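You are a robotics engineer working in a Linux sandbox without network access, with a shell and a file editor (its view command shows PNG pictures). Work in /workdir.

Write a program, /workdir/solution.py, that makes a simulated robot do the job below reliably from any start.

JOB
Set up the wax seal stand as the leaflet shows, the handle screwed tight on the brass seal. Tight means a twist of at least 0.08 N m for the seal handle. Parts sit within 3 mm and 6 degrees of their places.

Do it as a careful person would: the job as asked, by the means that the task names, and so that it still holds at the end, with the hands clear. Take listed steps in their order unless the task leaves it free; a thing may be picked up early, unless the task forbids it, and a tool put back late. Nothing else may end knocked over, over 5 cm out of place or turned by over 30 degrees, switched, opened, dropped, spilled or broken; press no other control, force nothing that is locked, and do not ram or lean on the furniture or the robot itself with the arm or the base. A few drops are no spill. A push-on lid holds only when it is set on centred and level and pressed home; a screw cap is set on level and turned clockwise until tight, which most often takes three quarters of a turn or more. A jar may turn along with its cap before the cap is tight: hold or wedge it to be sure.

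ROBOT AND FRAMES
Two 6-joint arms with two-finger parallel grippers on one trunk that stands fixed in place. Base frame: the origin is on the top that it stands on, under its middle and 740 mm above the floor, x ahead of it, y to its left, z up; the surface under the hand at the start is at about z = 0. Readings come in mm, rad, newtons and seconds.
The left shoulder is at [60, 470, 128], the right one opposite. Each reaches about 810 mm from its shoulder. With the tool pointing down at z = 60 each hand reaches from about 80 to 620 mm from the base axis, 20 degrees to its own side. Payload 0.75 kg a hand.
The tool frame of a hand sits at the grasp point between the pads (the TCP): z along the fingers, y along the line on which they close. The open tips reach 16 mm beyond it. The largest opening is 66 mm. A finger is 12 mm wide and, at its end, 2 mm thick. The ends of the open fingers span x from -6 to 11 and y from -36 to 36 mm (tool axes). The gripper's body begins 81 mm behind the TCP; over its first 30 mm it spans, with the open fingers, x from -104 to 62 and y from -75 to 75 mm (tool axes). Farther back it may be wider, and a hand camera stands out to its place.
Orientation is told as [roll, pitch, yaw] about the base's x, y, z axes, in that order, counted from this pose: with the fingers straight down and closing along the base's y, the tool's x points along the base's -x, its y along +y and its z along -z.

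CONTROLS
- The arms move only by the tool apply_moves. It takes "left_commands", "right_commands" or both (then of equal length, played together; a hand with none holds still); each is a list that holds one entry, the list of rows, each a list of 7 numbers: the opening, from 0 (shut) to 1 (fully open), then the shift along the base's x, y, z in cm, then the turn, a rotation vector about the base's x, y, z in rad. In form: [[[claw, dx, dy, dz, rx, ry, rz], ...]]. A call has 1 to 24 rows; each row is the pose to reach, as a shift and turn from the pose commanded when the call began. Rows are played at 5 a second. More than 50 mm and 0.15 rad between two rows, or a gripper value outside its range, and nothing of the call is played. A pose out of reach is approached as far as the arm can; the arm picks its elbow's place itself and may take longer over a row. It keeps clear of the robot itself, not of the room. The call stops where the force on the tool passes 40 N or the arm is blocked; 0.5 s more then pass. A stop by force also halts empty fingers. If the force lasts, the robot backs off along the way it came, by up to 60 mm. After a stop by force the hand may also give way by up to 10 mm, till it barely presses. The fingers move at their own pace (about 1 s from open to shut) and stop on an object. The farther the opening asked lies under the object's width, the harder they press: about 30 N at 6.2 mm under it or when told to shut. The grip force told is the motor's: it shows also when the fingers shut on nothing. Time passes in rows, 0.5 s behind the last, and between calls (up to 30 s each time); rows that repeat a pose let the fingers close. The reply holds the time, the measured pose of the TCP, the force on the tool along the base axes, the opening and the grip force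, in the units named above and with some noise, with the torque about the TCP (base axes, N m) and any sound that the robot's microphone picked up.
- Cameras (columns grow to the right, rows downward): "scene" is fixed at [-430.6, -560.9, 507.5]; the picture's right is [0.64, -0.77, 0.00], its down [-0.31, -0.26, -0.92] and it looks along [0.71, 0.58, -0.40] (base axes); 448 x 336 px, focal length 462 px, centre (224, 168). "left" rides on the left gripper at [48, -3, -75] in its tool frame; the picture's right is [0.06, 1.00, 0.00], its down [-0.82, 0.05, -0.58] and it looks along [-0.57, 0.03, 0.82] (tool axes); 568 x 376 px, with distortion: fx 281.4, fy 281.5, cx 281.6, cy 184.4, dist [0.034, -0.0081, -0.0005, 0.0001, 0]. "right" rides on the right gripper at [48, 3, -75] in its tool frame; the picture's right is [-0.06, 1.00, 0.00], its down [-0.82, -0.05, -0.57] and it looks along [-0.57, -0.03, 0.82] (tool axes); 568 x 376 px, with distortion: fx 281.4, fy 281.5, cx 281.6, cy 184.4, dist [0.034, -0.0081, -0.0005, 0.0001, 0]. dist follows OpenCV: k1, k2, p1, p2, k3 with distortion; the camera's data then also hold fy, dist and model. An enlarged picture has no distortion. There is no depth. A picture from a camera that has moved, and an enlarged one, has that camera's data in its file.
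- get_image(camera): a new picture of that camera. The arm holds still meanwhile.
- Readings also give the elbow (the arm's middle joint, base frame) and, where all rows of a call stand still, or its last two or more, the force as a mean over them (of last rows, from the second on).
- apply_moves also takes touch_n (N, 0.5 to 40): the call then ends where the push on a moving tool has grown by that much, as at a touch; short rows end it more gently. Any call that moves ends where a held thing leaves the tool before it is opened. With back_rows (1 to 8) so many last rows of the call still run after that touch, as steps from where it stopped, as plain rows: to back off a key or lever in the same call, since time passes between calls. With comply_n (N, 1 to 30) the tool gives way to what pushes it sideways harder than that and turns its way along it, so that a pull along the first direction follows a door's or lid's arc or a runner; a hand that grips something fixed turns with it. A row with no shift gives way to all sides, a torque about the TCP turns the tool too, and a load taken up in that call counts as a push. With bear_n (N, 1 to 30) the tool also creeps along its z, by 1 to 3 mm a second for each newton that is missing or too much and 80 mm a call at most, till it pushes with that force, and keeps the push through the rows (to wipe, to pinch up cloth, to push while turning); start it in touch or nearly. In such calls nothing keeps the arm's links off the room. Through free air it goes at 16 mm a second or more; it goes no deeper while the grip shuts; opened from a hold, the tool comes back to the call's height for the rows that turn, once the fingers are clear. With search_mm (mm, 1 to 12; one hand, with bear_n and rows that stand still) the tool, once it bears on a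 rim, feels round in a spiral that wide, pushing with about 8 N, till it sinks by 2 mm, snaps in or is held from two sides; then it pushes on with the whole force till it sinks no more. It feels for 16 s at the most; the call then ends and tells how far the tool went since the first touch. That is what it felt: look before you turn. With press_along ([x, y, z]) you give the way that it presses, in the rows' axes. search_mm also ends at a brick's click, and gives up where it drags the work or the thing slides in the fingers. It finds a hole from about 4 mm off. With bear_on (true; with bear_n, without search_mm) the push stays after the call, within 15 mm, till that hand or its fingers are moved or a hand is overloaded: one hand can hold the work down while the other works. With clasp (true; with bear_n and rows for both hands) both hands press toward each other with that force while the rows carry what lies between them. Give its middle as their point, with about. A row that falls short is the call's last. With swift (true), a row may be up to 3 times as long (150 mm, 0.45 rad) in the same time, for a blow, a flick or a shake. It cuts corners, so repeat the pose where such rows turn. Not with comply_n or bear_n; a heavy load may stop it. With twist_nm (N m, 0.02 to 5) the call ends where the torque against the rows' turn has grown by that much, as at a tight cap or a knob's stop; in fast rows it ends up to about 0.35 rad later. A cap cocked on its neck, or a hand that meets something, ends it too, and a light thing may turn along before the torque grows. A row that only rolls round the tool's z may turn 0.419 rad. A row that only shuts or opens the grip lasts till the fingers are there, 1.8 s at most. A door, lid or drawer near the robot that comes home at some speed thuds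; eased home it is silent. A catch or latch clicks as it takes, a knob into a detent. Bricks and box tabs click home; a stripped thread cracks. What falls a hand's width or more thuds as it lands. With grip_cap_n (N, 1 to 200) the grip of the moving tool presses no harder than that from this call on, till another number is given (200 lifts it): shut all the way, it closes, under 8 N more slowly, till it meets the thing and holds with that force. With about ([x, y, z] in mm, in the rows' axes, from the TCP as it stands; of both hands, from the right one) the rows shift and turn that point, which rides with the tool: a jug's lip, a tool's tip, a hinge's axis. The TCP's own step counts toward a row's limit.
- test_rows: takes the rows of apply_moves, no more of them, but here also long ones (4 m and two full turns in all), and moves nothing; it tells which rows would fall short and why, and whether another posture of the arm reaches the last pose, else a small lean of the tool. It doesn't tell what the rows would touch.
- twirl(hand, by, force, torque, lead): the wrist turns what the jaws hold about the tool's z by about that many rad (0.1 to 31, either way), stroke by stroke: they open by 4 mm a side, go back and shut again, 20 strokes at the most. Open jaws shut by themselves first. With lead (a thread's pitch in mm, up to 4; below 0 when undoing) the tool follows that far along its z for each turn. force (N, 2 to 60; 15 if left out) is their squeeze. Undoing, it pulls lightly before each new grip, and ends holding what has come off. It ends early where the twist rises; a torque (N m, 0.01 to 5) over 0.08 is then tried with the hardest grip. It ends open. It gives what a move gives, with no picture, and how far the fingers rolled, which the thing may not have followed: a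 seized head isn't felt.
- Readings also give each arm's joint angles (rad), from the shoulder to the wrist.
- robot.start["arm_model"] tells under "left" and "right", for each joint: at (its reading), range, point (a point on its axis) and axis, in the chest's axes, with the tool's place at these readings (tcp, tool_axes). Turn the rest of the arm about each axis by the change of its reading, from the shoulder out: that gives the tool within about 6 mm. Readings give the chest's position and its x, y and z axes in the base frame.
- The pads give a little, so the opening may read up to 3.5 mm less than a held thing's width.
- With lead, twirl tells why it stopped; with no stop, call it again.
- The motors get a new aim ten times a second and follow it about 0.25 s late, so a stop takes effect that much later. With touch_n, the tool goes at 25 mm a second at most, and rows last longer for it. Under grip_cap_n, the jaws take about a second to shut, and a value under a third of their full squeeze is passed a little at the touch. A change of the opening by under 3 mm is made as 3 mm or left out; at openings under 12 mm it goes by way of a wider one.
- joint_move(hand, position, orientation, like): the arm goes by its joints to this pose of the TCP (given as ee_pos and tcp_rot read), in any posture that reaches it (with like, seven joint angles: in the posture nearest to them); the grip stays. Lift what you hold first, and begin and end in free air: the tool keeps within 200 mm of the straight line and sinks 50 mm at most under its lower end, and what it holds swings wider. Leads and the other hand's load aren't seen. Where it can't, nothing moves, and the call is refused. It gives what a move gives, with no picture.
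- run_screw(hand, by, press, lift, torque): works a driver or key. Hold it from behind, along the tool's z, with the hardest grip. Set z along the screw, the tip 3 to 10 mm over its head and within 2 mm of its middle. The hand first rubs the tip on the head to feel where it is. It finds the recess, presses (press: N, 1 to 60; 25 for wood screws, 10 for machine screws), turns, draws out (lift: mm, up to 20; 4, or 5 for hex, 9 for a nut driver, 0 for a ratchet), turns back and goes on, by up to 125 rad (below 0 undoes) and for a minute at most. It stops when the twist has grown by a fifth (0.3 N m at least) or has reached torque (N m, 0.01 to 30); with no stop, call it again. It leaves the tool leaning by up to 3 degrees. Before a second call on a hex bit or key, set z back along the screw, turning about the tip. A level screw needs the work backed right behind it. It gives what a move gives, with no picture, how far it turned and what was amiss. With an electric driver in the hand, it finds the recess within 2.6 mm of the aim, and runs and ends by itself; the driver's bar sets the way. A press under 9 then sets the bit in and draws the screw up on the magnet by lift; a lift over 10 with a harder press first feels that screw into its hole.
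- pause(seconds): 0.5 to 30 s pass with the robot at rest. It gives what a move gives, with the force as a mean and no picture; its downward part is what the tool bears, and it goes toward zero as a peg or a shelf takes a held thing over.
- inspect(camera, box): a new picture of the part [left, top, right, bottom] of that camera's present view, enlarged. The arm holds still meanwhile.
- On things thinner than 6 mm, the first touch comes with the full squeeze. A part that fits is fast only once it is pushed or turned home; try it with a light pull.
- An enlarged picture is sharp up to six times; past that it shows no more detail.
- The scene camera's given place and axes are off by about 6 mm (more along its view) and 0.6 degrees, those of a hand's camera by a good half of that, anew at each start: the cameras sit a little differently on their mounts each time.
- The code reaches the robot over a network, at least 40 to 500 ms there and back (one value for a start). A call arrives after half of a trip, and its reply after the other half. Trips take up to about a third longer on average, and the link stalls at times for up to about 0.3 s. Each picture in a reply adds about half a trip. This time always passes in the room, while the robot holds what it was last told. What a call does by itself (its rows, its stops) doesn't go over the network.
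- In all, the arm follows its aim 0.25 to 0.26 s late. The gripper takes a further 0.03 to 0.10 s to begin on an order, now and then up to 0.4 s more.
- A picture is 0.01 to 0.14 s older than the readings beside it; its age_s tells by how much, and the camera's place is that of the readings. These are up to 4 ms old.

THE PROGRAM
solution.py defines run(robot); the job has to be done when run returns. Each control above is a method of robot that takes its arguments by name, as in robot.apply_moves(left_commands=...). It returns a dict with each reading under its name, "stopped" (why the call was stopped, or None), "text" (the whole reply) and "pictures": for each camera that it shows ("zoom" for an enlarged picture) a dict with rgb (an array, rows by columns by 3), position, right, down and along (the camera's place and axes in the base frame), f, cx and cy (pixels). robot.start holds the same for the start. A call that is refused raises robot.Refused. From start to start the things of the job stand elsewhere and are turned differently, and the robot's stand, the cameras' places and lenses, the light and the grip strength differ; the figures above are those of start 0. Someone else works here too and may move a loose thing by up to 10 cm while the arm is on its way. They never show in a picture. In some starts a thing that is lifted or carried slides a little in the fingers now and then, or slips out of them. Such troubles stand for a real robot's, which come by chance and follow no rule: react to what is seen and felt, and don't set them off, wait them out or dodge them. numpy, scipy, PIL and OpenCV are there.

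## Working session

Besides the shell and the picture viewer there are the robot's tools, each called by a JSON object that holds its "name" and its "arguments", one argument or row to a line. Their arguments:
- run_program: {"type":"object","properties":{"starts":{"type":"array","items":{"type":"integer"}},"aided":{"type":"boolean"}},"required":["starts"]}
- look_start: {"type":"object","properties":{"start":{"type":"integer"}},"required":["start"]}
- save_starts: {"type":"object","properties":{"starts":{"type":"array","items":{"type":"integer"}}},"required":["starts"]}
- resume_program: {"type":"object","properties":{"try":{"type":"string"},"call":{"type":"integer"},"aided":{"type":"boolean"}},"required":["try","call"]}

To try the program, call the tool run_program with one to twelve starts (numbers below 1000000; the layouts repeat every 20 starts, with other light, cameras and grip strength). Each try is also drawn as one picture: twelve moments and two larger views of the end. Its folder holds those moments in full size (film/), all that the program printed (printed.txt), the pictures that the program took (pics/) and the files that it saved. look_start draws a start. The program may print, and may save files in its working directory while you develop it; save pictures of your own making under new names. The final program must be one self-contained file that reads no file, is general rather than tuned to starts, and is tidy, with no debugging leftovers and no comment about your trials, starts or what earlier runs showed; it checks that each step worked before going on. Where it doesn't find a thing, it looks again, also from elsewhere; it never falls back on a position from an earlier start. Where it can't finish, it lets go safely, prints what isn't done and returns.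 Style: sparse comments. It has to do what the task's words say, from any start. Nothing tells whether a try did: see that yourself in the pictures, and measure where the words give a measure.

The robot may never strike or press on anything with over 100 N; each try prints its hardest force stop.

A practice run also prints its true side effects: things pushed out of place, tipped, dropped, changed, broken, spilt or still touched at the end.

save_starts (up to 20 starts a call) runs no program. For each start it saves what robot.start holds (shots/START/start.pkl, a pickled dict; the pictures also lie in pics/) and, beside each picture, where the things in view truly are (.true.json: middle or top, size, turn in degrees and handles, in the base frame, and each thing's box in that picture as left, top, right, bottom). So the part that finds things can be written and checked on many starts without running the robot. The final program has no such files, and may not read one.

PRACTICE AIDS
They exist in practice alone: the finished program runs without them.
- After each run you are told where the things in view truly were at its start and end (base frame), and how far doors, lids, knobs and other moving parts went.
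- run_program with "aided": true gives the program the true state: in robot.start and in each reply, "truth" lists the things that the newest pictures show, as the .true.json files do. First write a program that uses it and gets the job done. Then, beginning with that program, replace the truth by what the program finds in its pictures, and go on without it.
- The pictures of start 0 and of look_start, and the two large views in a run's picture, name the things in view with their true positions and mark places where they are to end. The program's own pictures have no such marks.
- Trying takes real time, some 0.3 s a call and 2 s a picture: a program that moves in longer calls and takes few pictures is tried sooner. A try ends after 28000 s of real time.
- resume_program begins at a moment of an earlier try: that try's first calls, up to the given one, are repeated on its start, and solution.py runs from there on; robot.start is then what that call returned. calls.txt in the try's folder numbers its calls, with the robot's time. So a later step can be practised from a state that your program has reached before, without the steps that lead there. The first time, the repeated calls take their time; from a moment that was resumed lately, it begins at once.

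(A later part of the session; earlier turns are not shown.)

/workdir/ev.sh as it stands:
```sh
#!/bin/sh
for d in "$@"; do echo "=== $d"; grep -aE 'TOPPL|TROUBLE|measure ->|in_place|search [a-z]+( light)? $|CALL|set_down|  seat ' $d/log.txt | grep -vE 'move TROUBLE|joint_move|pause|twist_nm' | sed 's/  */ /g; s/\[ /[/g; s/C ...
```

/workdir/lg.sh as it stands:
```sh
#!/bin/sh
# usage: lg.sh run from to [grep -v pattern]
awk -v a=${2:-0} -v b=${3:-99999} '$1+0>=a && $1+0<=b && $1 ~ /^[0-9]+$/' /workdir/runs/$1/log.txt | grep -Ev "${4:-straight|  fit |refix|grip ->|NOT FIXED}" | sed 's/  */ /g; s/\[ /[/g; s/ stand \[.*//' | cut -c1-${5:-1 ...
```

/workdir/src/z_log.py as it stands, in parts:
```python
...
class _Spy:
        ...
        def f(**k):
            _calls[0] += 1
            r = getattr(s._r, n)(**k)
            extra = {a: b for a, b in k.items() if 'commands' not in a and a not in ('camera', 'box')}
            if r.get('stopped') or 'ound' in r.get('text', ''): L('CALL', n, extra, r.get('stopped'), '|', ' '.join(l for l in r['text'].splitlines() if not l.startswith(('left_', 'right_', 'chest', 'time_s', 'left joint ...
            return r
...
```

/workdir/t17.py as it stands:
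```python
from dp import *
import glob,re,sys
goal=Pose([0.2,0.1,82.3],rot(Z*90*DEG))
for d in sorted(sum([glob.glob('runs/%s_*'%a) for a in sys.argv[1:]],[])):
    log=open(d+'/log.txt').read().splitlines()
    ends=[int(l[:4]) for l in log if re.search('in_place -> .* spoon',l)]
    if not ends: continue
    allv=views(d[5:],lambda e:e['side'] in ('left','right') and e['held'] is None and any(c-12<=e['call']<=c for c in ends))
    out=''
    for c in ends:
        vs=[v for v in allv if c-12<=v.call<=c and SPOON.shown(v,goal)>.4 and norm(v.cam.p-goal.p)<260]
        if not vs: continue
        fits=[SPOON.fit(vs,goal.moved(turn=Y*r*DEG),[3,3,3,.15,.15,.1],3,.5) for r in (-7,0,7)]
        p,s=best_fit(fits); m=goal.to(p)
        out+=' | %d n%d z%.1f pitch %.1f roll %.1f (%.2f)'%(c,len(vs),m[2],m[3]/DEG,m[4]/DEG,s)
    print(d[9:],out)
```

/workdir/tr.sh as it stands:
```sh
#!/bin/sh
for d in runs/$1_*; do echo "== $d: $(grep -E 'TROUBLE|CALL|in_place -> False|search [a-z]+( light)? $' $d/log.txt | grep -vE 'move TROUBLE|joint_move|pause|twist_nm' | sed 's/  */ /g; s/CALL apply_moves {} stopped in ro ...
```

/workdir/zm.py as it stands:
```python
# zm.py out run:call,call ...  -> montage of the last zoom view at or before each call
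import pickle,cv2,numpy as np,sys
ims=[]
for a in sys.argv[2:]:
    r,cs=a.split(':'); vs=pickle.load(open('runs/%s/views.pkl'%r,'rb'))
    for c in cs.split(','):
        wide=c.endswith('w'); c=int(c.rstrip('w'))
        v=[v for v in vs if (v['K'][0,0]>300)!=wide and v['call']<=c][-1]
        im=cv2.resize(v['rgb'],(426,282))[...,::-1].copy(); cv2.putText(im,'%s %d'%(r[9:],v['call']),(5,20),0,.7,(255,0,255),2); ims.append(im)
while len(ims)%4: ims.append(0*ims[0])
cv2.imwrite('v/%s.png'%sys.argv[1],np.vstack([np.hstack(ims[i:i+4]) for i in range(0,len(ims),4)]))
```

{"name": "run_program", "arguments": {
  "starts": [106,110,68,112,113,114,115,116,117,118,119,120]
}}

```text
start 106: the program ran to its end; ended at 593 s after 433 calls; force stops 0; side effects: none; picture: runs/032_start106/film.png
truly, at the start (base frame, mm): tea light middle [344.0, 138.0, 15.0], turned 166.0 degrees; wax stove middle [367.0, 25.0, 35.0], turned -9.0 degrees; melting spoon middle [265.0, 290.0, 11.0], turned 161.0 degrees; brass seal middle [152.0, 124.0, 21.0], turned 175.0 degrees; seal handle middle [176.0, -10.0, 20.0], turned 67.0 degrees; marble stand middle [245.0, 25.0, 47.0], turned -90.0 degrees; wax seal board middle [265.0, 25.0, 10.0], turned -90.0 degrees; wax seal stand leaflet middle [521.0, -5.0, 133.0], turned -92.0 degrees; envelope pack middle [570.0, 515.0, 10.0], turned -83.0 degrees
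truly, at the end (base frame, mm): tea light middle [245.0, 25.0, 30.0], turned 164.0 degrees; wax stove middle [245.0, 25.0, 50.0], turned 0.0 degrees; melting spoon middle [245.0, 69.0, 80.0], turned -90.0 degrees; brass seal middle [245.0, -43.0, 36.0], turned -92.0 degrees; seal handle middle [245.0, -43.0, 75.0], turned -17.0 degrees; jute twine middle [580.0, -405.0, 37.0], turned 90.0 degrees; envelope pack middle [570.0, 515.0, 10.0], turned -83.0 degrees; marble stand middle [245.0, 25.0, 47.0], turned -90.0 degrees; wax seal board middle [265.0, 25.0, 10.0], turned -90.0 degrees

start 110: the program ran to its end; ended at 713 s after 513 calls; force stops 0; side effects: none; picture: runs/032_start110/film.png
truly, at the start (base frame, mm): tea light middle [233.0, 233.0, 15.0], turned -117.0 degrees; wax stove middle [299.0, -62.0, 35.0], turned 71.0 degrees; melting spoon middle [77.0, 245.0, 12.0], turned 38.0 degrees; brass seal middle [271.0, -232.0, 21.0], turned -155.0 degrees; seal handle middle [96.0, -65.0, 18.0], turned 66.0 degrees; wax seal stand leaflet middle [469.0, 151.0, 133.0], turned -93.0 degrees; marble stand middle [195.0, 25.0, 47.0], turned -90.0 degrees; wax seal board middle [215.0, 25.0, 10.0], turned -90.0 degrees; jute twine middle [530.0, -405.0, 37.0], turned 90.0 degrees
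truly, at the end (base frame, mm): tea light middle [195.0, 25.0, 30.0], turned -121.0 degrees; wax stove middle [195.0, 25.0, 50.0], turned 90.0 degrees; melting spoon middle [196.0, 69.0, 80.0], turned -90.0 degrees; brass seal middle [195.0, -43.0, 36.0], turned 178.0 degrees; seal handle middle [195.0, -43.0, 75.0], turned 133.0 degrees; jute twine middle [530.0, -405.0, 37.0], turned 90.0 degrees; wax seal stand leaflet middle [469.0, 151.0, 133.0], turned -93.0 degrees; marble stand middle [195.0, 25.0, 47.0], turned -90.0 degrees; wax seal board middle [215.0, 25.0, 10.0], turned -90.0 degrees

start 68: the program ran to its end; ended at 777 s after 529 calls; force stops 0; side effects: none; picture: runs/032_start68/film.png
truly, at the start (base frame, mm): tea light middle [211.0, 230.0, 15.0], turned -34.0 degrees; wax stove middle [295.0, 29.0, 35.0], turned -71.0 degrees; melting spoon middle [121.0, 265.0, 14.0], turned -84.0 degrees; brass seal middle [124.0, -45.0, 21.0], turned 139.0 degrees; seal handle middle [130.0, -195.0, 20.0], turned -64.0 degrees; marble stand middle [195.0, 25.0, 47.0], turned -90.0 degrees; wax seal board middle [215.0, 25.0, 10.0], turned -90.0 degrees; wax seal stand leaflet middle [481.0, 107.0, 133.0], turned -82.0 degrees; envelope pack middle [520.0, 515.0, 10.0], turned -83.0 degrees
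truly, at the end (base frame, mm): tea light middle [195.0, 25.0, 30.0], turned -40.0 degrees; wax stove middle [195.0, 26.0, 50.0], turned -90.0 degrees; melting spoon middle [195.0, 70.0, 80.0], turned -90.0 degrees; brass seal middle [195.0, -43.0, 36.0], turned 178.0 degrees; seal handle middle [195.0, -43.0, 75.0], turned 21.0 degrees; jute twine middle [530.0, -405.0, 37.0], turned 90.0 degrees; envelope pack middle [520.0, 515.0, 10.0], turned -83.0 degrees; wax seal stand leaflet middle [481.0, 107.0, 133.0], turned -82.0 degrees; marble stand middle [195.0, 25.0, 47.0], turned -90.0 degrees; wax seal board middle [215.0, 25.0, 10.0], turned -90.0 degrees

start 112: the program ran to its end; ended at 762 s after 542 calls; force stops 0; side effects: none; picture: runs/032_start112/film.png
truly, at the start (base frame, mm): tea light middle [345.0, 136.0, 15.0], turned 127.0 degrees; wax stove middle [336.0, -160.0, 35.0], turned 177.0 degrees; melting spoon middle [194.0, 218.0, 13.0], turned -85.0 degrees; brass seal middle [170.0, -23.0, 21.0], turned 79.0 degrees; seal handle middle [161.0, -227.0, 20.0], turned -109.0 degrees; marble stand middle [245.0, -25.0, 47.0], turned -90.0 degrees; wax seal board middle [265.0, -25.0, 10.0], turned -90.0 degrees; wax seal stand leaflet middle [525.0, -35.0, 133.0], turned -85.0 degrees
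truly, at the end (base frame, mm): tea light middle [245.0, -25.0, 30.0], turned 91.0 degrees; wax stove middle [245.0, -24.0, 50.0], turned 180.0 degrees; melting spoon middle [245.0, 20.0, 80.0], turned -90.0 degrees; brass seal middle [245.0, -93.0, 36.0], turned -2.0 degrees; seal handle middle [245.0, -93.0, 75.0], turned 117.0 degrees; jute twine middle [580.0, -455.0, 37.0], turned 90.0 degrees; marble stand middle [245.0, -25.0, 47.0], turned -90.0 degrees; wax seal board middle [265.0, -25.0, 10.0], turned -90.0 degrees; wax seal stand leaflet middle [525.0, -35.0, 133.0], turned -85.0 degrees

start 113: the program ran to its end; ended at 1066 s after 589 calls; force stops 0; side effects: none; picture: runs/032_start113/film.png
truly, at the start (base frame, mm): tea light middle [402.0, 180.0, 15.0], turned -71.0 degrees; wax stove middle [304.0, -147.0, 35.0], turned 41.0 degrees; melting spoon middle [241.0, 246.0, 15.0], turned 87.0 degrees; seal handle middle [193.0, -151.0, 16.0], turned -126.0 degrees; marble stand middle [295.0, 25.0, 47.0], turned -90.0 degrees; wax seal board middle [315.0, 25.0, 10.0], turned -90.0 degrees; wax seal stand leaflet middle [604.0, -33.0, 133.0], turned -90.0 degrees; jute twine middle [630.0, -405.0, 37.0], turned 90.0 degrees
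truly, at the end (base frame, mm): tea light middle [295.0, 26.0, 30.0], turned -110.0 degrees; wax stove middle [295.0, 25.0, 50.0], turned 89.0 degrees; melting spoon middle [295.0, 69.0, 80.0], turned -90.0 degrees; brass seal middle [255.0, -130.0, 21.0], turned 97.0 degrees; seal handle middle [255.0, -130.0, 65.0], turned 123.0 degrees; jute twine middle [630.0, -405.0, 37.0], turned 90.0 degrees; envelope pack middle [620.0, 515.0, 10.0], turned -83.0 degrees; marble stand middle [295.0, 25.0, 47.0], turned -90.0 degrees; wax seal board middle [315.0, 25.0, 10.0], turned -90.0 degrees
EXC Lost('no way was found to take the seal')
['the seal is not in its place', 'the handle is not in its place', 'the handle is not screwed tight']

start 114: the program ran to its end; ended at 653 s after 502 calls; force stops 0; side effects: none; picture: runs/032_start114/film.png
truly, at the start (base frame, mm): tea light middle [298.0, 97.0, 15.0], turned 177.0 degrees; wax stove middle [298.0, -86.0, 35.0], turned -18.0 degrees; melting spoon middle [91.0, 231.0, 11.0], turned -125.0 degrees; brass seal middle [117.0, -133.0, 21.0], turned 107.0 degrees; seal handle middle [28.0, -265.0, 12.0], turned -123.0 degrees; wax seal stand leaflet middle [479.0, 112.0, 133.0], turned -90.0 degrees; marble stand middle [195.0, 25.0, 47.0], turned -90.0 degrees; wax seal board middle [215.0, 25.0, 10.0], turned -90.0 degrees; jute twine middle [530.0, -405.0, 37.0], turned 90.0 degrees
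truly, at the end (base frame, mm): tea light middle [195.0, 25.0, 30.0], turned 175.0 degrees; wax stove middle [195.0, 25.0, 50.0], turned 0.0 degrees; melting spoon middle [195.0, 69.0, 80.0], turned -90.0 degrees; brass seal middle [195.0, -43.0, 36.0], turned 88.0 degrees; seal handle middle [195.0, -43.0, 75.0], turned 55.0 degrees; jute twine middle [530.0, -405.0, 37.0], turned 90.0 degrees; wax seal stand leaflet middle [479.0, 112.0, 133.0], turned -90.0 degrees; marble stand middle [195.0, 25.0, 47.0], turned -90.0 degrees

start 115: the program ran to its end; ended at 674 s after 456 calls; force stops 0; side effects: none; picture: runs/032_start115/film.png
truly, at the start (base frame, mm): tea light middle [297.0, -58.0, 15.0], turned -164.0 degrees; wax stove middle [314.0, 100.0, 35.0], turned 67.0 degrees; melting spoon middle [159.0, 222.0, 15.0], turned -18.0 degrees; brass seal middle [214.0, -249.0, 16.0], turned -68.0 degrees; seal handle middle [131.0, -179.0, 20.0], turned 111.0 degrees; wax seal stand leaflet middle [514.0, 16.0, 133.0], turned -90.0 degrees; marble stand middle [195.0, 25.0, 47.0], turned -90.0 degrees; wax seal board middle [215.0, 25.0, 10.0], turned -90.0 degrees; jute twine middle [530.0, -405.0, 37.0], turned 90.0 degrees
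truly, at the end (base frame, mm): tea light middle [195.0, 26.0, 30.0], turned -163.0 degrees; wax stove middle [195.0, 26.0, 50.0], turned 90.0 degrees; melting spoon middle [195.0, 70.0, 80.0], turned -90.0 degrees; brass seal middle [195.0, -43.0, 36.0], turned 88.0 degrees; seal handle middle [195.0, -43.0, 75.0], turned 145.0 degrees; jute twine middle [530.0, -405.0, 37.0], turned 90.0 degrees; marble stand middle [195.0, 25.0, 47.0], turned -90.0 degrees

start 116: the program ran to its end; ended at 788 s after 432 calls; force stops 0; side effects: none; picture: runs/032_start116/film.png
truly, at the start (base frame, mm): tea light middle [345.0, 88.0, 15.0], turned -19.0 degrees; wax stove middle [262.0, -151.0, 35.0], turned 156.0 degrees; melting spoon middle [246.0, 306.0, 12.0], turned -85.0 degrees; brass seal middle [147.0, -187.0, 21.0], turned -3.0 degrees; seal handle middle [342.0, -214.0, 19.0], turned -96.0 degrees; marble stand middle [245.0, 25.0, 47.0], turned -90.0 degrees; wax seal board middle [265.0, 25.0, 10.0], turned -90.0 degrees; wax seal stand leaflet middle [535.0, -5.0, 133.0], turned -94.0 degrees; jute twine middle [580.0, -405.0, 37.0], turned 90.0 degrees
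truly, at the end (base frame, mm): tea light middle [245.0, 25.0, 30.0], turned -19.0 degrees; wax stove middle [244.0, 25.0, 50.0], turned 180.0 degrees; melting spoon middle [245.0, 69.0, 80.0], turned -91.0 degrees; brass seal middle [245.0, -43.0, 36.0], turned -2.0 degrees; seal handle middle [245.0, -43.0, 75.0], turned -30.0 degrees; jute twine middle [580.0, -405.0, 37.0], turned 90.0 degrees; envelope pack middle [570.0, 515.0, 10.0], turned -83.0 degrees; marble stand middle [245.0, 25.0, 47.0], turned -90.0 degrees; wax seal board middle [265.0, 25.0, 10.0], turned -90.0 degrees

start 117: the program ran to its end; ended at 760 s after 523 calls; force stops 0; side effects: none; picture: runs/032_start117/film.png
truly, at the start (base frame, mm): tea light middle [338.0, 5.0, 14.0], turned 94.0 degrees; wax stove middle [294.0, -75.0, 35.0], turned -167.0 degrees; melting spoon middle [86.0, 197.0, 12.0], turned -17.0 degrees; brass seal middle [175.0, -152.0, 21.0], turned -17.0 degrees; seal handle middle [124.0, -187.0, 20.0], turned -61.0 degrees; marble stand middle [195.0, -25.0, 47.0], turned -90.0 degrees; wax seal board middle [215.0, -25.0, 10.0], turned -90.0 degrees; jute twine middle [530.0, -455.0, 37.0], turned 90.0 degrees; wax seal stand leaflet middle [492.0, -61.0, 133.0], turned -89.0 degrees
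truly, at the end (base frame, mm): tea light middle [195.0, -25.0, 30.0], turned 95.0 degrees; wax stove middle [195.0, -25.0, 50.0], turned 180.0 degrees; melting spoon middle [194.0, 18.0, 80.0], turned -90.0 degrees; brass seal middle [195.0, -93.0, 36.0], turned -2.0 degrees; seal handle middle [195.0, -93.0, 75.0], turned 172.0 degrees; jute twine middle [530.0, -455.0, 37.0], turned 90.0 degrees; wax seal stand leaflet middle [492.0, -61.0, 133.0], turned -89.0 degrees; marble stand middle [195.0, -25.0, 47.0], turned -90.0 degrees

start 118: the program ran to its end; ended at 887 s after 499 calls; force stops 0; side effects: none; picture: runs/032_start118/film.png
truly, at the start (base frame, mm): tea light middle [422.0, 127.0, 15.0], turned -105.0 degrees; wax stove middle [417.0, -291.0, 35.0], turned -27.0 degrees; melting spoon middle [256.0, 82.0, 15.0], turned -179.0 degrees; brass seal middle [291.0, -245.0, 21.0], turned 4.0 degrees; seal handle middle [287.0, -413.0, 12.0], turned -138.0 degrees; marble stand middle [295.0, -75.0, 47.0], turned -90.0 degrees; wax seal board middle [315.0, -75.0, 10.0], turned -90.0 degrees; wax seal stand leaflet middle [575.0, -127.0, 133.0], turned -91.0 degrees
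truly, at the end (base frame, mm): tea light middle [295.0, -75.0, 30.0], turned -142.0 degrees; wax stove middle [295.0, -75.0, 50.0], turned 0.0 degrees; melting spoon middle [295.0, -31.0, 80.0], turned -90.0 degrees; brass seal middle [295.0, -143.0, 36.0], turned -2.0 degrees; seal handle middle [295.0, -143.0, 75.0], turned -129.0 degrees; envelope pack middle [620.0, 415.0, 10.0], turned -83.0 degrees; jute twine middle [630.0, -505.0, 37.0], turned 90.0 degrees; marble stand middle [295.0, -75.0, 47.0], turned -90.0 degrees; wax seal stand leaflet middle [575.0, -127.0, 133.0], turned -91.0 degrees; wax seal board middle [315.0, -75.0, 10.0], turned -90.0 degrees

start 119: the program ran to its end; ended at 1480 s after 1001 calls; force stops 0; side effects: none; picture: runs/032_start119/film.png
truly, at the start (base frame, mm): tea light middle [374.0, 1.0, 15.0], turned 173.0 degrees; wax stove middle [272.0, -212.0, 35.0], turned -146.0 degrees; melting spoon middle [215.0, 223.0, 15.0], turned 165.0 degrees; brass seal middle [147.0, -163.0, 21.0], turned 148.0 degrees; seal handle middle [366.0, -271.0, 20.0], turned -166.0 degrees; marble stand middle [245.0, -25.0, 47.0], turned -90.0 degrees; wax seal board middle [265.0, -25.0, 10.0], turned -90.0 degrees; wax seal stand leaflet middle [553.0, -113.0, 133.0], turned -91.0 degrees; jute twine middle [580.0, -455.0, 37.0], turned 90.0 degrees
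truly, at the end (base frame, mm): tea light middle [245.0, -24.0, 30.0], turned 173.0 degrees; wax stove middle [245.0, -25.0, 50.0], turned 90.0 degrees; melting spoon middle [245.0, 19.0, 80.0], turned -89.0 degrees; brass seal middle [245.0, -92.0, 36.0], turned -2.0 degrees; seal handle middle [245.0, -92.0, 75.0], turned 22.0 degrees; jute twine middle [580.0, -455.0, 37.0], turned 90.0 degrees; envelope pack middle [570.0, 465.0, 10.0], turned -83.0 degrees; wax seal stand leaflet middle [553.0, -113.0, 133.0], turned -91.0 degrees; marble stand middle [245.0, -24.0, 47.0], turned -90.0 degrees; wax seal board middle [265.0, -25.0, 10.0], turned -90.0 degrees

start 120: the program ran to its end; ended at 776 s after 489 calls; force stops 0; side effects: none; picture: runs/032_start120/film.png
truly, at the start (base frame, mm): tea light middle [281.0, -31.0, 15.0], turned 124.0 degrees; wax stove middle [317.0, -195.0, 35.0], turned -108.0 degrees; melting spoon middle [261.0, 191.0, 11.0], turned 158.0 degrees; brass seal middle [103.0, -192.0, 21.0], turned 160.0 degrees; seal handle middle [158.0, -219.0, 20.0], turned 135.0 degrees; wax seal stand leaflet middle [481.0, -130.0, 133.0], turned -92.0 degrees; marble stand middle [195.0, -75.0, 47.0], turned -90.0 degrees; wax seal board middle [215.0, -75.0, 10.0], turned -90.0 degrees; jute twine middle [530.0, -505.0, 37.0], turned 90.0 degrees
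truly, at the end (base frame, mm): tea light middle [195.0, -75.0, 30.0], turned 102.0 degrees; wax stove middle [195.0, -75.0, 50.0], turned -90.0 degrees; melting spoon middle [195.0, -31.0, 80.0], turned -90.0 degrees; brass seal middle [195.0, -143.0, 36.0], turned 88.0 degrees; seal handle middle [195.0, -143.0, 75.0], turned 157.0 degrees; jute twine middle [530.0, -505.0, 37.0], turned 90.0 degrees; wax seal stand leaflet middle [481.0, -130.0, 133.0], turned -92.0 degrees; marble stand middle [195.0, -75.0, 47.0], turned -90.0 degrees; wax seal board middle [215.0, -75.0, 10.0], turned -90.0 degrees
```

```bash
cd /workdir; ./tr.sh 032; python3 t17.py 032; ./ev.sh runs/032_start113 runs/032_start119 | cut -c1-2600
```

```text
== runs/032_start106: 
== runs/032_start110: 
== runs/032_start112: 
== runs/032_start113:  407 seat TROUBLE the handle did not go in| 439 in_place -> False seal miss [-0.39 0.16 -0.24 -0.07 -0.1 -0.15]| 449 search seal | 485 reach_for TROUBLE no way was found to take the seal| 542 reach_for TROUBLE no way was found to take the seal| 583 reach_for TROUBLE no way was found to take the seal|
== runs/032_start114: 
== runs/032_start115: 
== runs/032_start116: 
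== runs/032_start117: 
== runs/032_start118: 
== runs/032_start119:  208 seat TROUBLE the stove did not go in| 372 seat TROUBLE the stove did not go in| 459 (left hand): the held thing left the tool; the commanded pose is now t| 459 seat TROUBLE a move was stopped: stopped in row 5 (left hand): the hel| 467 search spoon | 545 (right hand): the held thing left the tool; the commanded pose is now | 545 seat TROUBLE a move was stopped: stopped in row 5 (right hand): the he| 553 search seal |
== runs/032_start120: 
== runs/032_start68:  179 in_place -> False spoon miss [0.07 0.56 0.77 0.17 3.79 0.23]|
start106  | 165 n2 z0.1 pitch 0.5 roll -0.3 (0.84) | 419 n2 z-0.0 pitch 0.3 roll 0.1 (0.78)
start110  | 205 n2 z0.3 pitch 0.0 roll -0.0 (0.83) | 499 n2 z0.2 pitch 0.3 roll 0.2 (0.79)
start112  | 234 n2 z0.8 pitch 0.6 roll 1.0 (0.87) | 527 n2 z0.4 pitch 0.4 roll 1.1 (0.80)
start113  | 187 n2 z0.2 pitch 0.3 roll 0.8 (0.85) | 425 n2 z0.3 pitch 0.3 roll 0.3 (0.77) | 493 n2 z0.3 pitch 0.3 roll 0.6 (0.77) | 551 n2 z0.2 pitch 0.3 roll 0.3 (0.78)
start114  | 150 n2 z0.3 pitch 0.1 roll -0.1 (0.85) | 487 n2 z0.6 pitch 0.3 roll -0.1 (0.81)
start115  | 142 n2 z0.7 pitch 0.2 roll -1.5 (0.84) | 442 n2 z0.5 pitch 0.3 roll -1.3 (0.81)
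start116  | 163 n2 z-1.0 pitch -0.3 roll -1.8 (0.83) | 418 n2 z0.4 pitch 0.1 roll -0.8 (0.74)
start117  | 259 n2 z0.2 pitch -0.1 roll 2.1 (0.84) | 509 n2 z0.5 pitch 0.3 roll 1.5 (0.78)
start118  | 195 n2 z0.1 pitch 0.3 roll 0.6 (0.80) | 485 n2 z0.5 pitch 0.3 roll 0.6 (0.78)
start119  | 524 n2 z0.2 pitch 0.2 roll 3.0 (0.82) | 553 n2 z0.2 pitch 0.2 roll 3.2 (0.80) | 986 n2 z0.4 pitch 0.3 roll 2.4 (0.79)
start120  | 167 n2 z0.2 pitch 0.1 roll 0.6 (0.85) | 475 n2 z0.6 pitch 0.3 roll 0.7 (0.81)
start68  | 179 n7 z0.8 pitch 0.1 roll 3.8 (0.86) | 215 n2 z0.1 pitch 0.1 roll 2.2 (0.84) | 514 n2 z-0.1 pitch 0.7 roll 2.0 (0.75)
=== runs/032_start113
44 tea light [108.95 216.5 7.97] 0 0.72|53 seat left |80 OK tea light|89 stove [9.49 -171.56 7.88] 0 0.70|98 seat right |138 OK stove|149 spoon [-50.73 264.17 22.1 ] 4 0.81|158 seat left |187 OK spoon|196 seal [-39.21 -269.22 4.9 ] 26 0.89|206 seat right |252 OK seal|260 handle [-67.68 -176.42 22.43] 98 0.54|269 set_down right |290 handle [20.25 -199.57 7.97] 0 0.77|302 seat right |407 seat TROUBLE the handle did not go in|409 set_down right |425 OK spoon|439 in_place -> False seal miss [-0.39 0.16 -0.24 -0.07 -0.1 -0.15]|449 seal [0.75 -63.3 45.26] 121 0.11|449 search seal |462 seal [-41.5 -153.9 31.35] 155 0.37|471 seal [-39.57 -154.16 7.98] 0 0.45|478 seal [-39.57 -154.41 8.01] 0 0.44|485 seal [-39.71 -154.75 8.05] 0 0.44|485 reach_for TROUBLE no way was found to take the seal|493 OK spoon|501 seal [-39.83 -154.74 8.04] 0 0.44|508 seal [-39.5 -154.1 7.98] 0 0.45|515 seal [-39.51 -154.17 7.98] 0 0.45|522 seal [-39.49 -154.06 7.97] 0 0.46|529 seal [-39.51 -154.06 7.96] 0 0.43|536 seal [-39.72 -154.5 8.01] 0 0.45|542 seal [-50.71 -155.69 19.96] 77 0.37|542 reach_for TROUBLE no way was found to take the seal|551 OK spoon|560 seal [-41.04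 -153.59 31.02] 156 0.43|568 seal [-39.58 -154.05 7.99] 0 0.42|575 seal [-29.34 -153.4 19.81] 65 0.40|583 seal [-39.32 -154.02 7.96] 0 0.45|583 reach_for TROUBLE no way was found to take the seal|
=== runs/032_start119
37 tea light [129.29 26.27 8.05] 0 0.67|46 seat right |72 OK tea light|79 stove [27.19 -187.03 7.79] 0 0.63|89 seat right |208 seat TROUBLE the stove did not go in|210 set_down right |230 OK tea light|239 stove [90.13 -43.85 7.81] 0 0.64|251 seat right |372 seat TROUBLE the stove did not go in|374 set_down right |395 OK tea light|409 stove [90.57 -45.61 7.9 ] 0 0.76|418 seat right |439 OK stove|448 spoon [-71.79 259.21 22.51] 5 0.74|457 seat left |459 (left hand): the held thing left the tool; the commanded pose is now the measured one |459 seat TROUBLE a move was stopped: stopped in row 5 (left hand): the held thing left the|467 OK stove|467 search spoon |475 spoon [9.7 222.88 22.86] 4 0.78|485 seat left |524 OK spoon|533 seal [-97.75 -137.97 8.02] 0 0.85|544 seat right |545 (right hand): the held thing left the tool; the commanded pose is now the measured one|545 seat TROUBLE a move was stopped: stopped in row 5 (right hand): the held thing left th|553 OK spoon|553 search seal |564 seal [-156.77 -125.42 20.74] 139 0.75|573 set_down right |592 seal [-50.84 -153.3 20.09] 90 0.74|601 set_down right |622 seal [-39.76 -159.33 8.12] 0 0.84|632 seat right |736 OK seal|746 handle [87.23 -257.05 15.79] 84 0.61|755 set_down right |774 handle [-69.16 -177.23 15.68] 84 0.83|784 set_down right |803 handle [-39.89 -159.07 7.97] 0 0.65|809 handle [-40.22 -159.27 7.97] 0 0.75|818 seat right |849 OK handle|986 OK spoon|992 OK handle|
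```

```bash
cd /workdir; ./lg.sh 032_start113 290 440 'find |refix|crept' 130 | sed 's/  */ /g; s/\[ /[/g' | head -130; python3 zm.py a 032_start113:302,308,312,330,360,400,414,429
```

```text
 290 follow handle 3 [20.25 -199.57 7.97] [0. 0. -25.8] moved [0.25 0.43 -0.03 0.01 0.02 4.18] 0.77
 290 measure -> handle [20.25 -199.57 7.97] [0. 0. -25.8] tilt 0 0.77
 290 take right handle 
 291 grip -> 35 35.0
 292 straight -> err [0.34 0.57 0.86] F [2.2 1.7 6.7] 
 293 straight -> err [-0.98 -0.9 -2.59] F [-0.8 -2.5 3.5] 
 294 straight -> err [-0.57 0.09 -0.25] F [-10. -11.7 -1.5] 
 295 straight -> err [0.68 1.52 2.01] F [2. 3.7 6.8] 
 296 straight -> err [-0.24 -1. -0.97] F [2.8 4.1 5.7] 
 297 straight -> err [-0.01 -1.09 -1.04] F [-7.5 -8.5 -2.2] 
 298 straight -> err [-0.34 -0.1 0.02] F [-5.7 -6. -4.1] 
 299 grip -> 0 24.4
 300 straight -> err [-0.6 1.16 -1.85] F [-1.1 0. -9.1] 
 302 fit handle moved [0.26 -0.14 0.35 0.21 -0.1 0.05] 0.58
 302 fit handle moved [0.26 -0.14 0.35 0.21 -0.1 0.05] 0.58
 302 fit handle moved [0.24 -0.15 0.47 0.2 -0.03 -1.13] 0.58
 302 check_hold -> handle part [19.66 -198.42 20.15] [0.1 -0.1 -25.7]
 302 seat right 
 306 fit handle moved [-0.37 0.01 -0.05 -0.01 -0.39 -0.02] 0.30
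 306 fit handle moved [-0.66 0.14 0.41 -0.2 -0.43 0.09] 0.31
 306 fit handle moved [8.63 -1.1 12.15 0.81 15.67 -0.97] 0.38
 306 check_hold -> handle part [2.15 -67.35 67.38] [0.2 -0.1 -29.9]
 307 straight -> err [-1.28 1.6 2.59] F [2.7 4.5 5.9] 
 308 straight -> err [1.05 -0.24 0.88] F [0.6 4.8 6.2] 
 310 fit handle moved [-0.08 -0. -0.06 0.01 0.08 -0.03] 0.30
 310 fit handle moved [-0.13 0.02 -0.06 0.02 0.16 -0.06] 0.31
 310 fit handle moved [5.43 -0.69 12.5 0.55 11.54 0.11] 0.33
 310 check_hold -> handle part [1.42 -68. 55.92] [0.2 -0. -29.8]
 311 straight -> err [0.39 0.16 0.64] F [0.7 -1.1 7. ] 
 312 straight -> err [0.18 0.46 1.93] F [7.2 9.9 16.1] 
 313 straight -> err [0.32 1.03 2.82] F [7.9 12.9 18. ] 
 314 straight -> err [0.2 0.63 3.23] F [4.9 8.1 17.9] 
 315 straight -> err [-0.08 -0.8 -5.44] F [-0.7 1.6 -2.9] 
 316 straight -> err [-0.18 -1.58 -2.35] F [-8.7 -14.8 -4.1] 
 317 straight -> err [-0.23 -1.06 0.47] F [-9.5 -18.3 -0.3] 
 318 straight -> err [-0.15 -0.13 1.77] F [-8.6 -15.4 3.1] 
 319 straight -> err [-0.06 1.37 2.74] F [0.6 0.6 13.4] 
 320 straight -> err [-0.14 1.27 3.22] F [7.9 15.8 10.3] 
 321 straight -> err [0.03 -1.3 -2.46] F [-8.4 -12.5 -7.1] 
 322 straight -> err [0.24 0.14 0.65] F [-1.8 -3.6 -0.1] 
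 323 straight -> err [0.35 0.66 0.05] F [-1. -2.1 7.7] 
 324 straight -> err [0.57 0.72 1.55] F [9.1 14.5 11. ] 
 325 straight -> err [0.48 0.52 2.54] F [9.7 16.5 11.5] 
 326 straight -> err [0.48 0.23 2.9 ] F [-8.8 -12.3 7.4] 
 327 straight -> err [-0.96 -2.12 -5.54] F [-3.2 -4.7 -5.9] 
 328 straight -> err [-0.18 -1.59 -1.75] F [-6. -13.5 -1.9] 
 330 fit handle moved [0.89 -0.03 0.07 0.04 1.17 -0.03] 0.30
 330 fit handle moved [1.03 -0.28 0.14 0.56 1.33 -0.03] 0.32
 330 fit handle moved [3.36 0.74 12.45 -4.63 9.74 2.58] 0.37
 330 check_hold -> handle part [-0.21 -70.67 53.23] [-1.4 -0.2 -29.9]
 331 straight -> err [0.44 1.79 -0.28] F [8.2 15.7 4.9] 
 332 straight -> err [0.17 1.24 1.11] F [10. 18.4 7.1] 
 333 straight -> err [-0.11 0.66 2.09] F [9.1 17.4 9. ] 
 334 straight -> err [-0.18 0.59 2.5 ] F [-3.8 -4.1 9.2] 
 335 straight -> err [-0.35 -3.52 -3.74] F [-2.4 -3.8 -4. ] 
 336 straight -> err [0.45 -0.3 -0.68] F [-4.8 -7. -0.4] 
 337 straight -> err [0.27 0.34 -0.39] F [-0.5 -2.9 6.3] 
 338 straight -> err [0.29 1.36 0.89] F [7.8 13.3 14.8] 
 339 straight -> err [0.2 1.13 1.89] F [9.5 18.8 9.8] 
 340 straight -> err [-0.09 0.55 2.37] F [9.7 17.9 11.6] 
 341 straight -> err [-0.56 -3.22 -4.49] F [-8.7 -13. -7.3] 
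 342 straight -> err [0.15 -0.12 -3.55] F [-8.1 -15.7 0.3] 
 343 straight -> err [0.62 0.78 -0.4 ] F [4.6 10.4 4.9] 
 344 straight -> err [0.3 0.65 1.1 ] F [8.5 16.2 8.1] 
 345 straight -> err [0.19 0.46 2.07] F [8.6 15.9 8.8] 
 346 straight -> err [-0.04 0.25 2.26] F [9.2 17.7 9.9] 
 347 straight -> err [-0.17 -2.52 -4.21] F [-4.3 -6.1 -7.5] 
 348 straight -> err [-0.46 -2.03 -2.67] F [-7.4 -14.3 -1.8] 
 350 fit handle moved [0.77 -0.01 0.06 0.01 0.96 -0.11] 0.28
 350 fit handle moved [0.87 -0.09 0.13 0.15 0.92 0.02] 0.28
 350 fit handle moved [4.47 -0.99 8.99 0.86 7.34 -0.52] 0.37
 350 check_hold -> handle part [-0.37 -70.84 52.25] [-1.1 -0.3 -29.9]
 351 straight -> err [0.56 -0.41 -0.52] F [7.8 14.4 3.6] 
 352 straight -> err [0.73 1. 0.74] F [10.6 16.9 6.4] 
 353 straight -> err [0.43 0.8 1.62] F [10.6 16.4 7.4] 
 354 straight -> err [-0.27 -0.61 2.24] F [-4.9 -10.8 -2.5] 
 355 straight -> err [-0.15 -0.9 -2.73] F [2.5 1.6 -4.5] 
 356 straight -> err [-0.44 0.8 -2.24] F [-9. -19. -3.5] 
 357 straight -> err [-0.19 1.42 -0.86] F [6.8 11. 9. ] 
 358 straight -> err [-0.4 1.11 0.74] F [9.5 18.5 3.2] 
 359 straight -> err [-0.4 0.8 1.73] F [10.3 18.6 6.4] 
 360 straight -> err [-0.49 0.82 2.24] F [10.8 18.5 6.9] 
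 361 straight -> err [0.22 -3.33 -5.73] F [-1.9 -2.3 -9. ] 
 362 straight -> err [0.46 -2.01 -0.84] F [-5.5 -9.2 -4.3] 
 363 straight -> err [1.17 1.44 4.12] F [-11.5 -19.1 -5.6] 
 364 straight -> err [0.6 1.22 1.02] F [12.2 18.1 5. ] 
 365 straight -> err [-0.07 -0.61 1.75] F [-4.2 -7.2 -2.4] 
 366 straight -> err [0.16 0.56 1.85] F [7.7 13.6 15.3] 
 367 straight -> err [-0.75 -2.41 -4.61] F [-4.5 -6.7 -8.7] 
 368 straight -> err [-0.43 -1.51 -0.24] F [-6.2 -11. -2.8] 
 370 fit handle moved [0.69 -0.01 0. -0. 0.93 -0.08] 0.32
 370 fit handle moved [0.89 -0.08 -0.25 -0.16 0.87 0.04] 0.31
 370 fit handle moved [4.08 -1.13 8.82 1.16 6.44 -0.18] 0.35
 370 check_hold -> handle part [-0.34 -70.23 54.75] [-1. -0.2 -29.9]
 371 straight -> err [0.95 1.06 -0.74] F [9.4 15.5 4.9] 
 372 straight -> err [0.7 1. 0.75] F [10.3 16.5 4.1] 
 373 straight -> err [0.32 0.82 1.74] F [10.9 19.1 5.1] 
 374 straight -> err [0.05 -0.74 2.07] F [-5.8 -10.9 -2.4] 
 375 straight -> err [-0.34 -0.79 -1.3 ] F [-3.6 -7.3 -8.6] 
 376 straight -> err [0.3 -0.02 2.08] F [-6.8 -14.3 -0.9] 
 377 straight -> err [-0.08 1.94 0.07] F [3.1 3.5 5.7] 
 378 straight -> err [-0.25 0.56 0.36] F [6.3 11.2 10.7] 
 379 straight -> err [-0.38 0.51 1.35] F [9.2 17.1 12.9] 
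 380 straight -> err [-0.64 -0.54 2.08] F [-7.5 -13.7 -1.7] 
 381 straight -> err [-0.05 -1.8 -3.38] F [-5. -9. -8.3] 
 382 straight -> err [0.37 -0.03 -0.93] F [-7.6 -12.1 -0.6] 
 383 straight -> err [-0.11 0.13 -0.83] F [4.2 5.8 8.6] 
 384 straight -> err [-0.3 0.54 0.55] F [0.1 0.3 6.4] 
 385 straight -> err [-0.4 0.71 1.55] F [-0.6 0.2 6.3] 
 386 straight -> err [-0.3 0.82 1.76] F [4.4 10.7 15.1] 
 387 straight -> err [0.12 -2.02 -4.63] F [-4.2 -7.1 -9.3] 
 388 straight -> err [0.68 -0.74 -1.02] F [-4.8 -9.1 -7.4] 
 390 fit handle moved [1.35 0.02 0.04 -0.02 1.7 0.09] 0.40
 390 fit handle moved [1.63 -0. -0.08 -0.17 1.75 -0.14] 0.39
 390 fit handle moved [-0.58 -0.07 7.15 -0.08 -0.43 0.4 ] 0.51
 390 check_hold -> handle part [0.65 -70.02 53.82] [-1.9 -0.3 -30.1]
 391 straight -> err [0.56 1.15 -1.19] F [8.9 17.1 4.7] 
 392 straight -> err [0.6 0.72 0.41] F [10.5 17.8 3.8] 
 393 straight -> err [0.04 0.34 1.29] F [7.2 13.4 6.9] 
 394 straight -> err [0.14 -0.21 1.95] F [9.9 17.4 10.2] 
 395 straight -> err [-0.03 -1.5 -2.01] F [-2. -3.7 -9.9] 
 396 straight -> err [0.79 -0.03 2.68] F [-8.5 -16.2 -5.4] 
 397 straight -> err [0.96 1.18 5.06] F [3.4 5. 10.9] 
 398 straight -> err [0.77 0.57 6.37] F [2.2 3. 12.7] 
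 399 straight -> err [0.76 0.46 7.06] F [5.3 6.3 21.7] 
 400 straight -> err [0.46 0.07 4.59] F [3.4 3.8 23.2] 
 401 straight -> err [-0.56 -2.73 -4.83] F [-7.7 -15.8 -2.4] 
 402 straight -> err [0.4 0.24 -1.67] F [-8.7 -16.7 8.9] 
 403 straight -> err [0.24 1.15 1.36] F [7. 11.8 17.1] 
 404 straight -> err [0.46 -0.36 1.5 ] F [4.6 7.4 22.9] 
```

View /workdir/v/a.png

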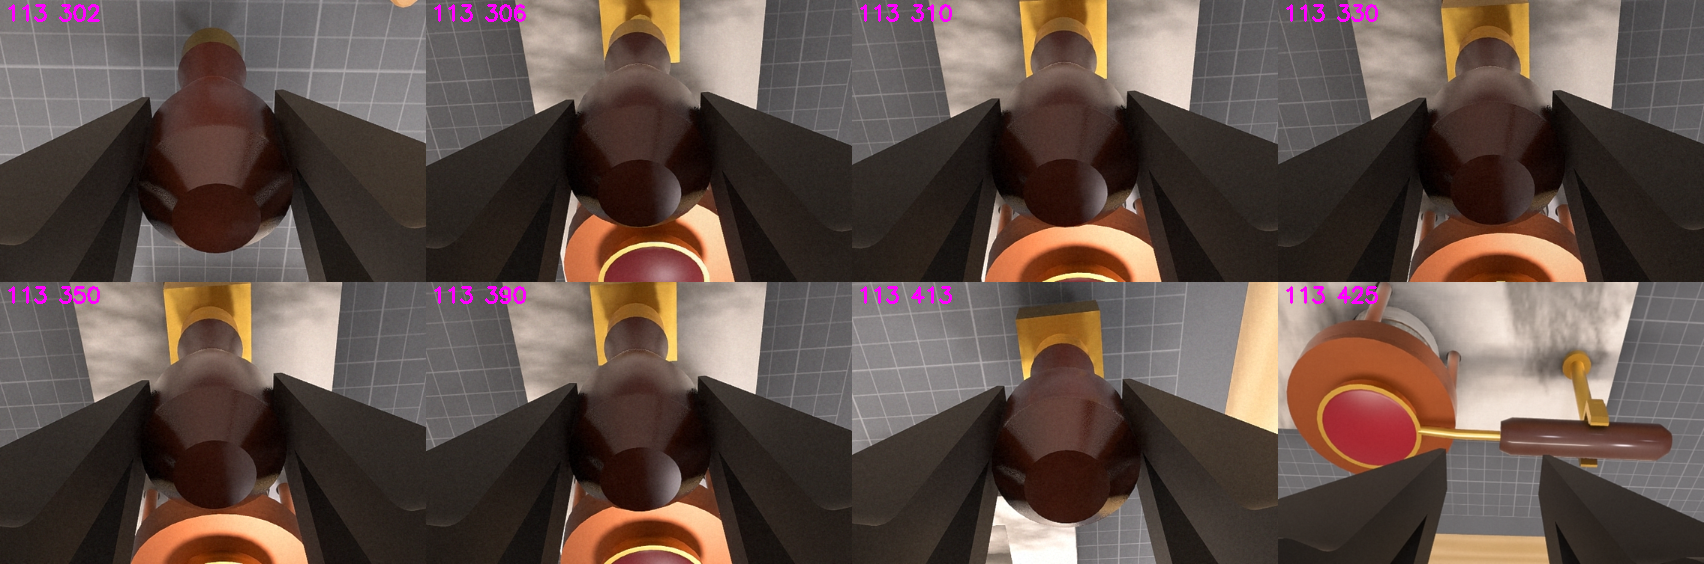

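```bash
cd /workdir; cat > t20.py <<'E'
import re,glob,numpy as np
from collections import defaultdict
S=defaultdict(list)
for d in sorted(glob.glob('runs/0[23]*')):
    if d[5:8] not in ('027','029','030','031','032'): continue
    fits=[];out=[];last=None
    for l in open(d+'/log.txt'):
        m=re.match(r' *(\d+) +fit (.*) moved \[(.*)\] (\S+)',l)
        if m: fits.append((np.array(m[3].split(),float),float(m[4])))
        m=re.match(r' *(\d+) +check_hold -> (.*) part',l)
        if m:
            fits=fits[-3:]
            best=max(fits,key=lambda f:f[1]); S[m[2]].append(fits[0][1])
            first=last!=m[2]; last=m[2]
            if best[1]<.5 or (best[1]>fits[0][1]+.08): out.append('%s %s%s %.2f>%.2f %s'%(m[1],m[2][:4],'*'*first,fits[0][1],best[1],' '.join('%.0f'%x for x in best[0]) if best[1]>fits[0][1]+.08 else ''))
        if 'fit ' not in l and 'roll' not in l: fits=[]
        if 'take ' in l: last=None
    if out: print(d[5:],' | '.join(out[:7]))
for k,v in S.items(): print(k,np.percentile(v,[5,15,50,85]).round(2))
E
python3 t20.py; python3 zm.py a 032_start119:89,93,100,130,200,251,256,262,330,418,423,430
```

```text
027_start60 52 tea  0.35>0.43  | 72 tea  0.37>0.44  | 92 tea  0.46>0.48  | 275 hand* 0.39>0.74 -5 -0 14 0 -2 -0
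027_start63 369 hand 0.49>0.49 
027_start65 57 tea  0.34>0.58 -2 -0 0 -0 -0 -0 | 81 tea  0.52>0.67 -3 1 3 -2 -2 -2 | 117 stov 0.59>0.69 -1 -0 3 0 -1 0 | 346 hand* 0.25>0.39 2 -0 4 0 0 -0 | 350 hand 0.30>0.30  | 354 hand 0.30>0.33  | 372 hand 0.23>0.41 1 1 10 -1 6 0
027_start68 224 hand 0.46>0.46  | 252 hand 0.48>0.48  | 256 hand 0.47>0.49  | 261 hand 0.49>0.49 
027_start75 50 tea  0.57>0.65 -2 0 0 -1 -2 0 | 54 tea  0.44>0.44  | 70 tea  0.41>0.54 -0 1 1 -2 0 0 | 530 hand 0.47>0.47  | 546 hand 0.49>0.49 
027_start77 305 hand 0.46>0.55 1 0 1 -0 0 0
027_start79 50 tea  0.43>0.44  | 107 tea  0.52>0.64 1 -0 -2 1 -1 0
029_start13 96 tea  0.44>0.63 0 0 -3 -0 -4 1 | 175 tea  0.56>0.71 -2 -0 12 -0 6 -0 | 204 tea  0.47>0.47  | 213 tea  0.46>0.58 1 0 -2 -1 3 0 | 470 hand* 0.41>0.41 
029_start16 652 hand 0.49>0.49 
029_start3 128 tea * 0.48>0.48  | 400 hand 0.47>0.47 
029_start4 105 tea  0.50>0.66 -0 0 2 -0 4 0 | 262 tea  0.58>0.73 -2 -0 8 -0 5 -0 | 436 seal 0.34>0.68 0 0 3 -0 2 0 | 528 hand 0.46>0.46 
030_start91 83 tea * 0.53>0.66 -2 0 12 -0 5 -1 | 172 tea  0.49>0.61 -1 -0 9 -0 8 0 | 196 tea * 0.44>0.44  | 205 tea  0.45>0.59 1 0 -3 0 1 0
030_start94 52 tea  0.42>0.42  | 349 tea  0.38>0.55 -7 -1 25 0 11 -1 | 376 tea  0.38>0.50 1 1 1 -1 0 5 | 407 tea  0.41>0.64 2 0 1 -3 -1 1 | 411 tea  0.35>0.61 2 0 -2 1 3 -0 | 510 stov 0.57>0.67 2 -0 -1 0 1 4 | 770 hand 0.28>0.39 2 -1 1 1 2 -0
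031_start101 277 hand 0.47>0.47  | 297 hand 0.48>0.49 
031_start102 339 hand 0.48>0.49 
031_start103 51 tea  0.16>0.67 4 -0 1 0 -3 -2
031_start105 240 seal 0.54>0.72 -1 0 3 -0 -1 -0 | 254 seal 0.42>0.76 0 0 4 -0 1 -0
031_start107 61 tea  0.41>0.45  | 69 tea  0.40>0.54 -4 -0 3 0 -20 0 | 282 hand 0.48>0.48 
031_start108 55 tea  0.47>0.48  | 202 hand 0.46>0.47 
031_start109 269 hand 0.46>0.47 
031_start111 74 tea  0.46>0.46  | 99 tea  0.48>0.48  | 112 tea  0.20>0.38 5 3 -12 -8 7 1 | 116 tea  0.29>0.38 0 -0 -1 0 -2 -0 | 136 tea  0.25>0.43 -6 -1 1 1 -15 1 | 142 tea  0.31>0.53 -1 -0 2 -1 3 -1 | 329 hand 0.47>0.48 
031_start80 52 tea  0.39>0.42  | 71 tea  0.33>0.42 1 0 -2 1 2 0 | 88 tea  0.30>0.47 1 0 2 -1 2 -0 | 326 hand* 0.49>0.49  | 346 hand 0.41>0.43 
032_start110 183 spoo* 0.44>0.53 4 -1 2 0 -0 1 | 188 spoo 0.56>0.76 2 1 13 2 9 -0 | 227 seal 0.65>0.74 -0 0 2 -1 -1 0
032_start113 57 tea  0.38>0.62 -3 0 3 1 -14 1 | 269 hand* 0.45>0.45  | 306 hand 0.30>0.38  | 310 hand 0.30>0.33  | 330 hand 0.30>0.37  | 350 hand 0.28>0.37 4 -1 9 1 7 -1 | 370 hand 0.32>0.35 
032_start114 307 hand 0.49>0.49  | 328 hand 0.49>0.49 
032_start115 53 tea  0.46>0.46 
032_start116 53 tea  0.46>0.47 
032_start118 339 hand 0.47>0.47 
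032_start119 50 tea  0.37>0.48 3 -0 1 2 6 1
032_start120 284 hand 0.49>0.49  | 290 hand 0.49>0.49 
032_start68 62 tea  0.25>0.64 -3 -0 2 -0 2 -1 | 304 hand 0.46>0.47  | 328 hand* 0.49>0.49 
tea light [0.38 0.47 0.59 0.68]
stove [0.63 0.65 0.7  0.72]
spoon [0.67 0.72 0.78 0.82]
seal [0.66 0.69 0.71 0.76]
handle [0.41 0.49 0.54 0.66]
```

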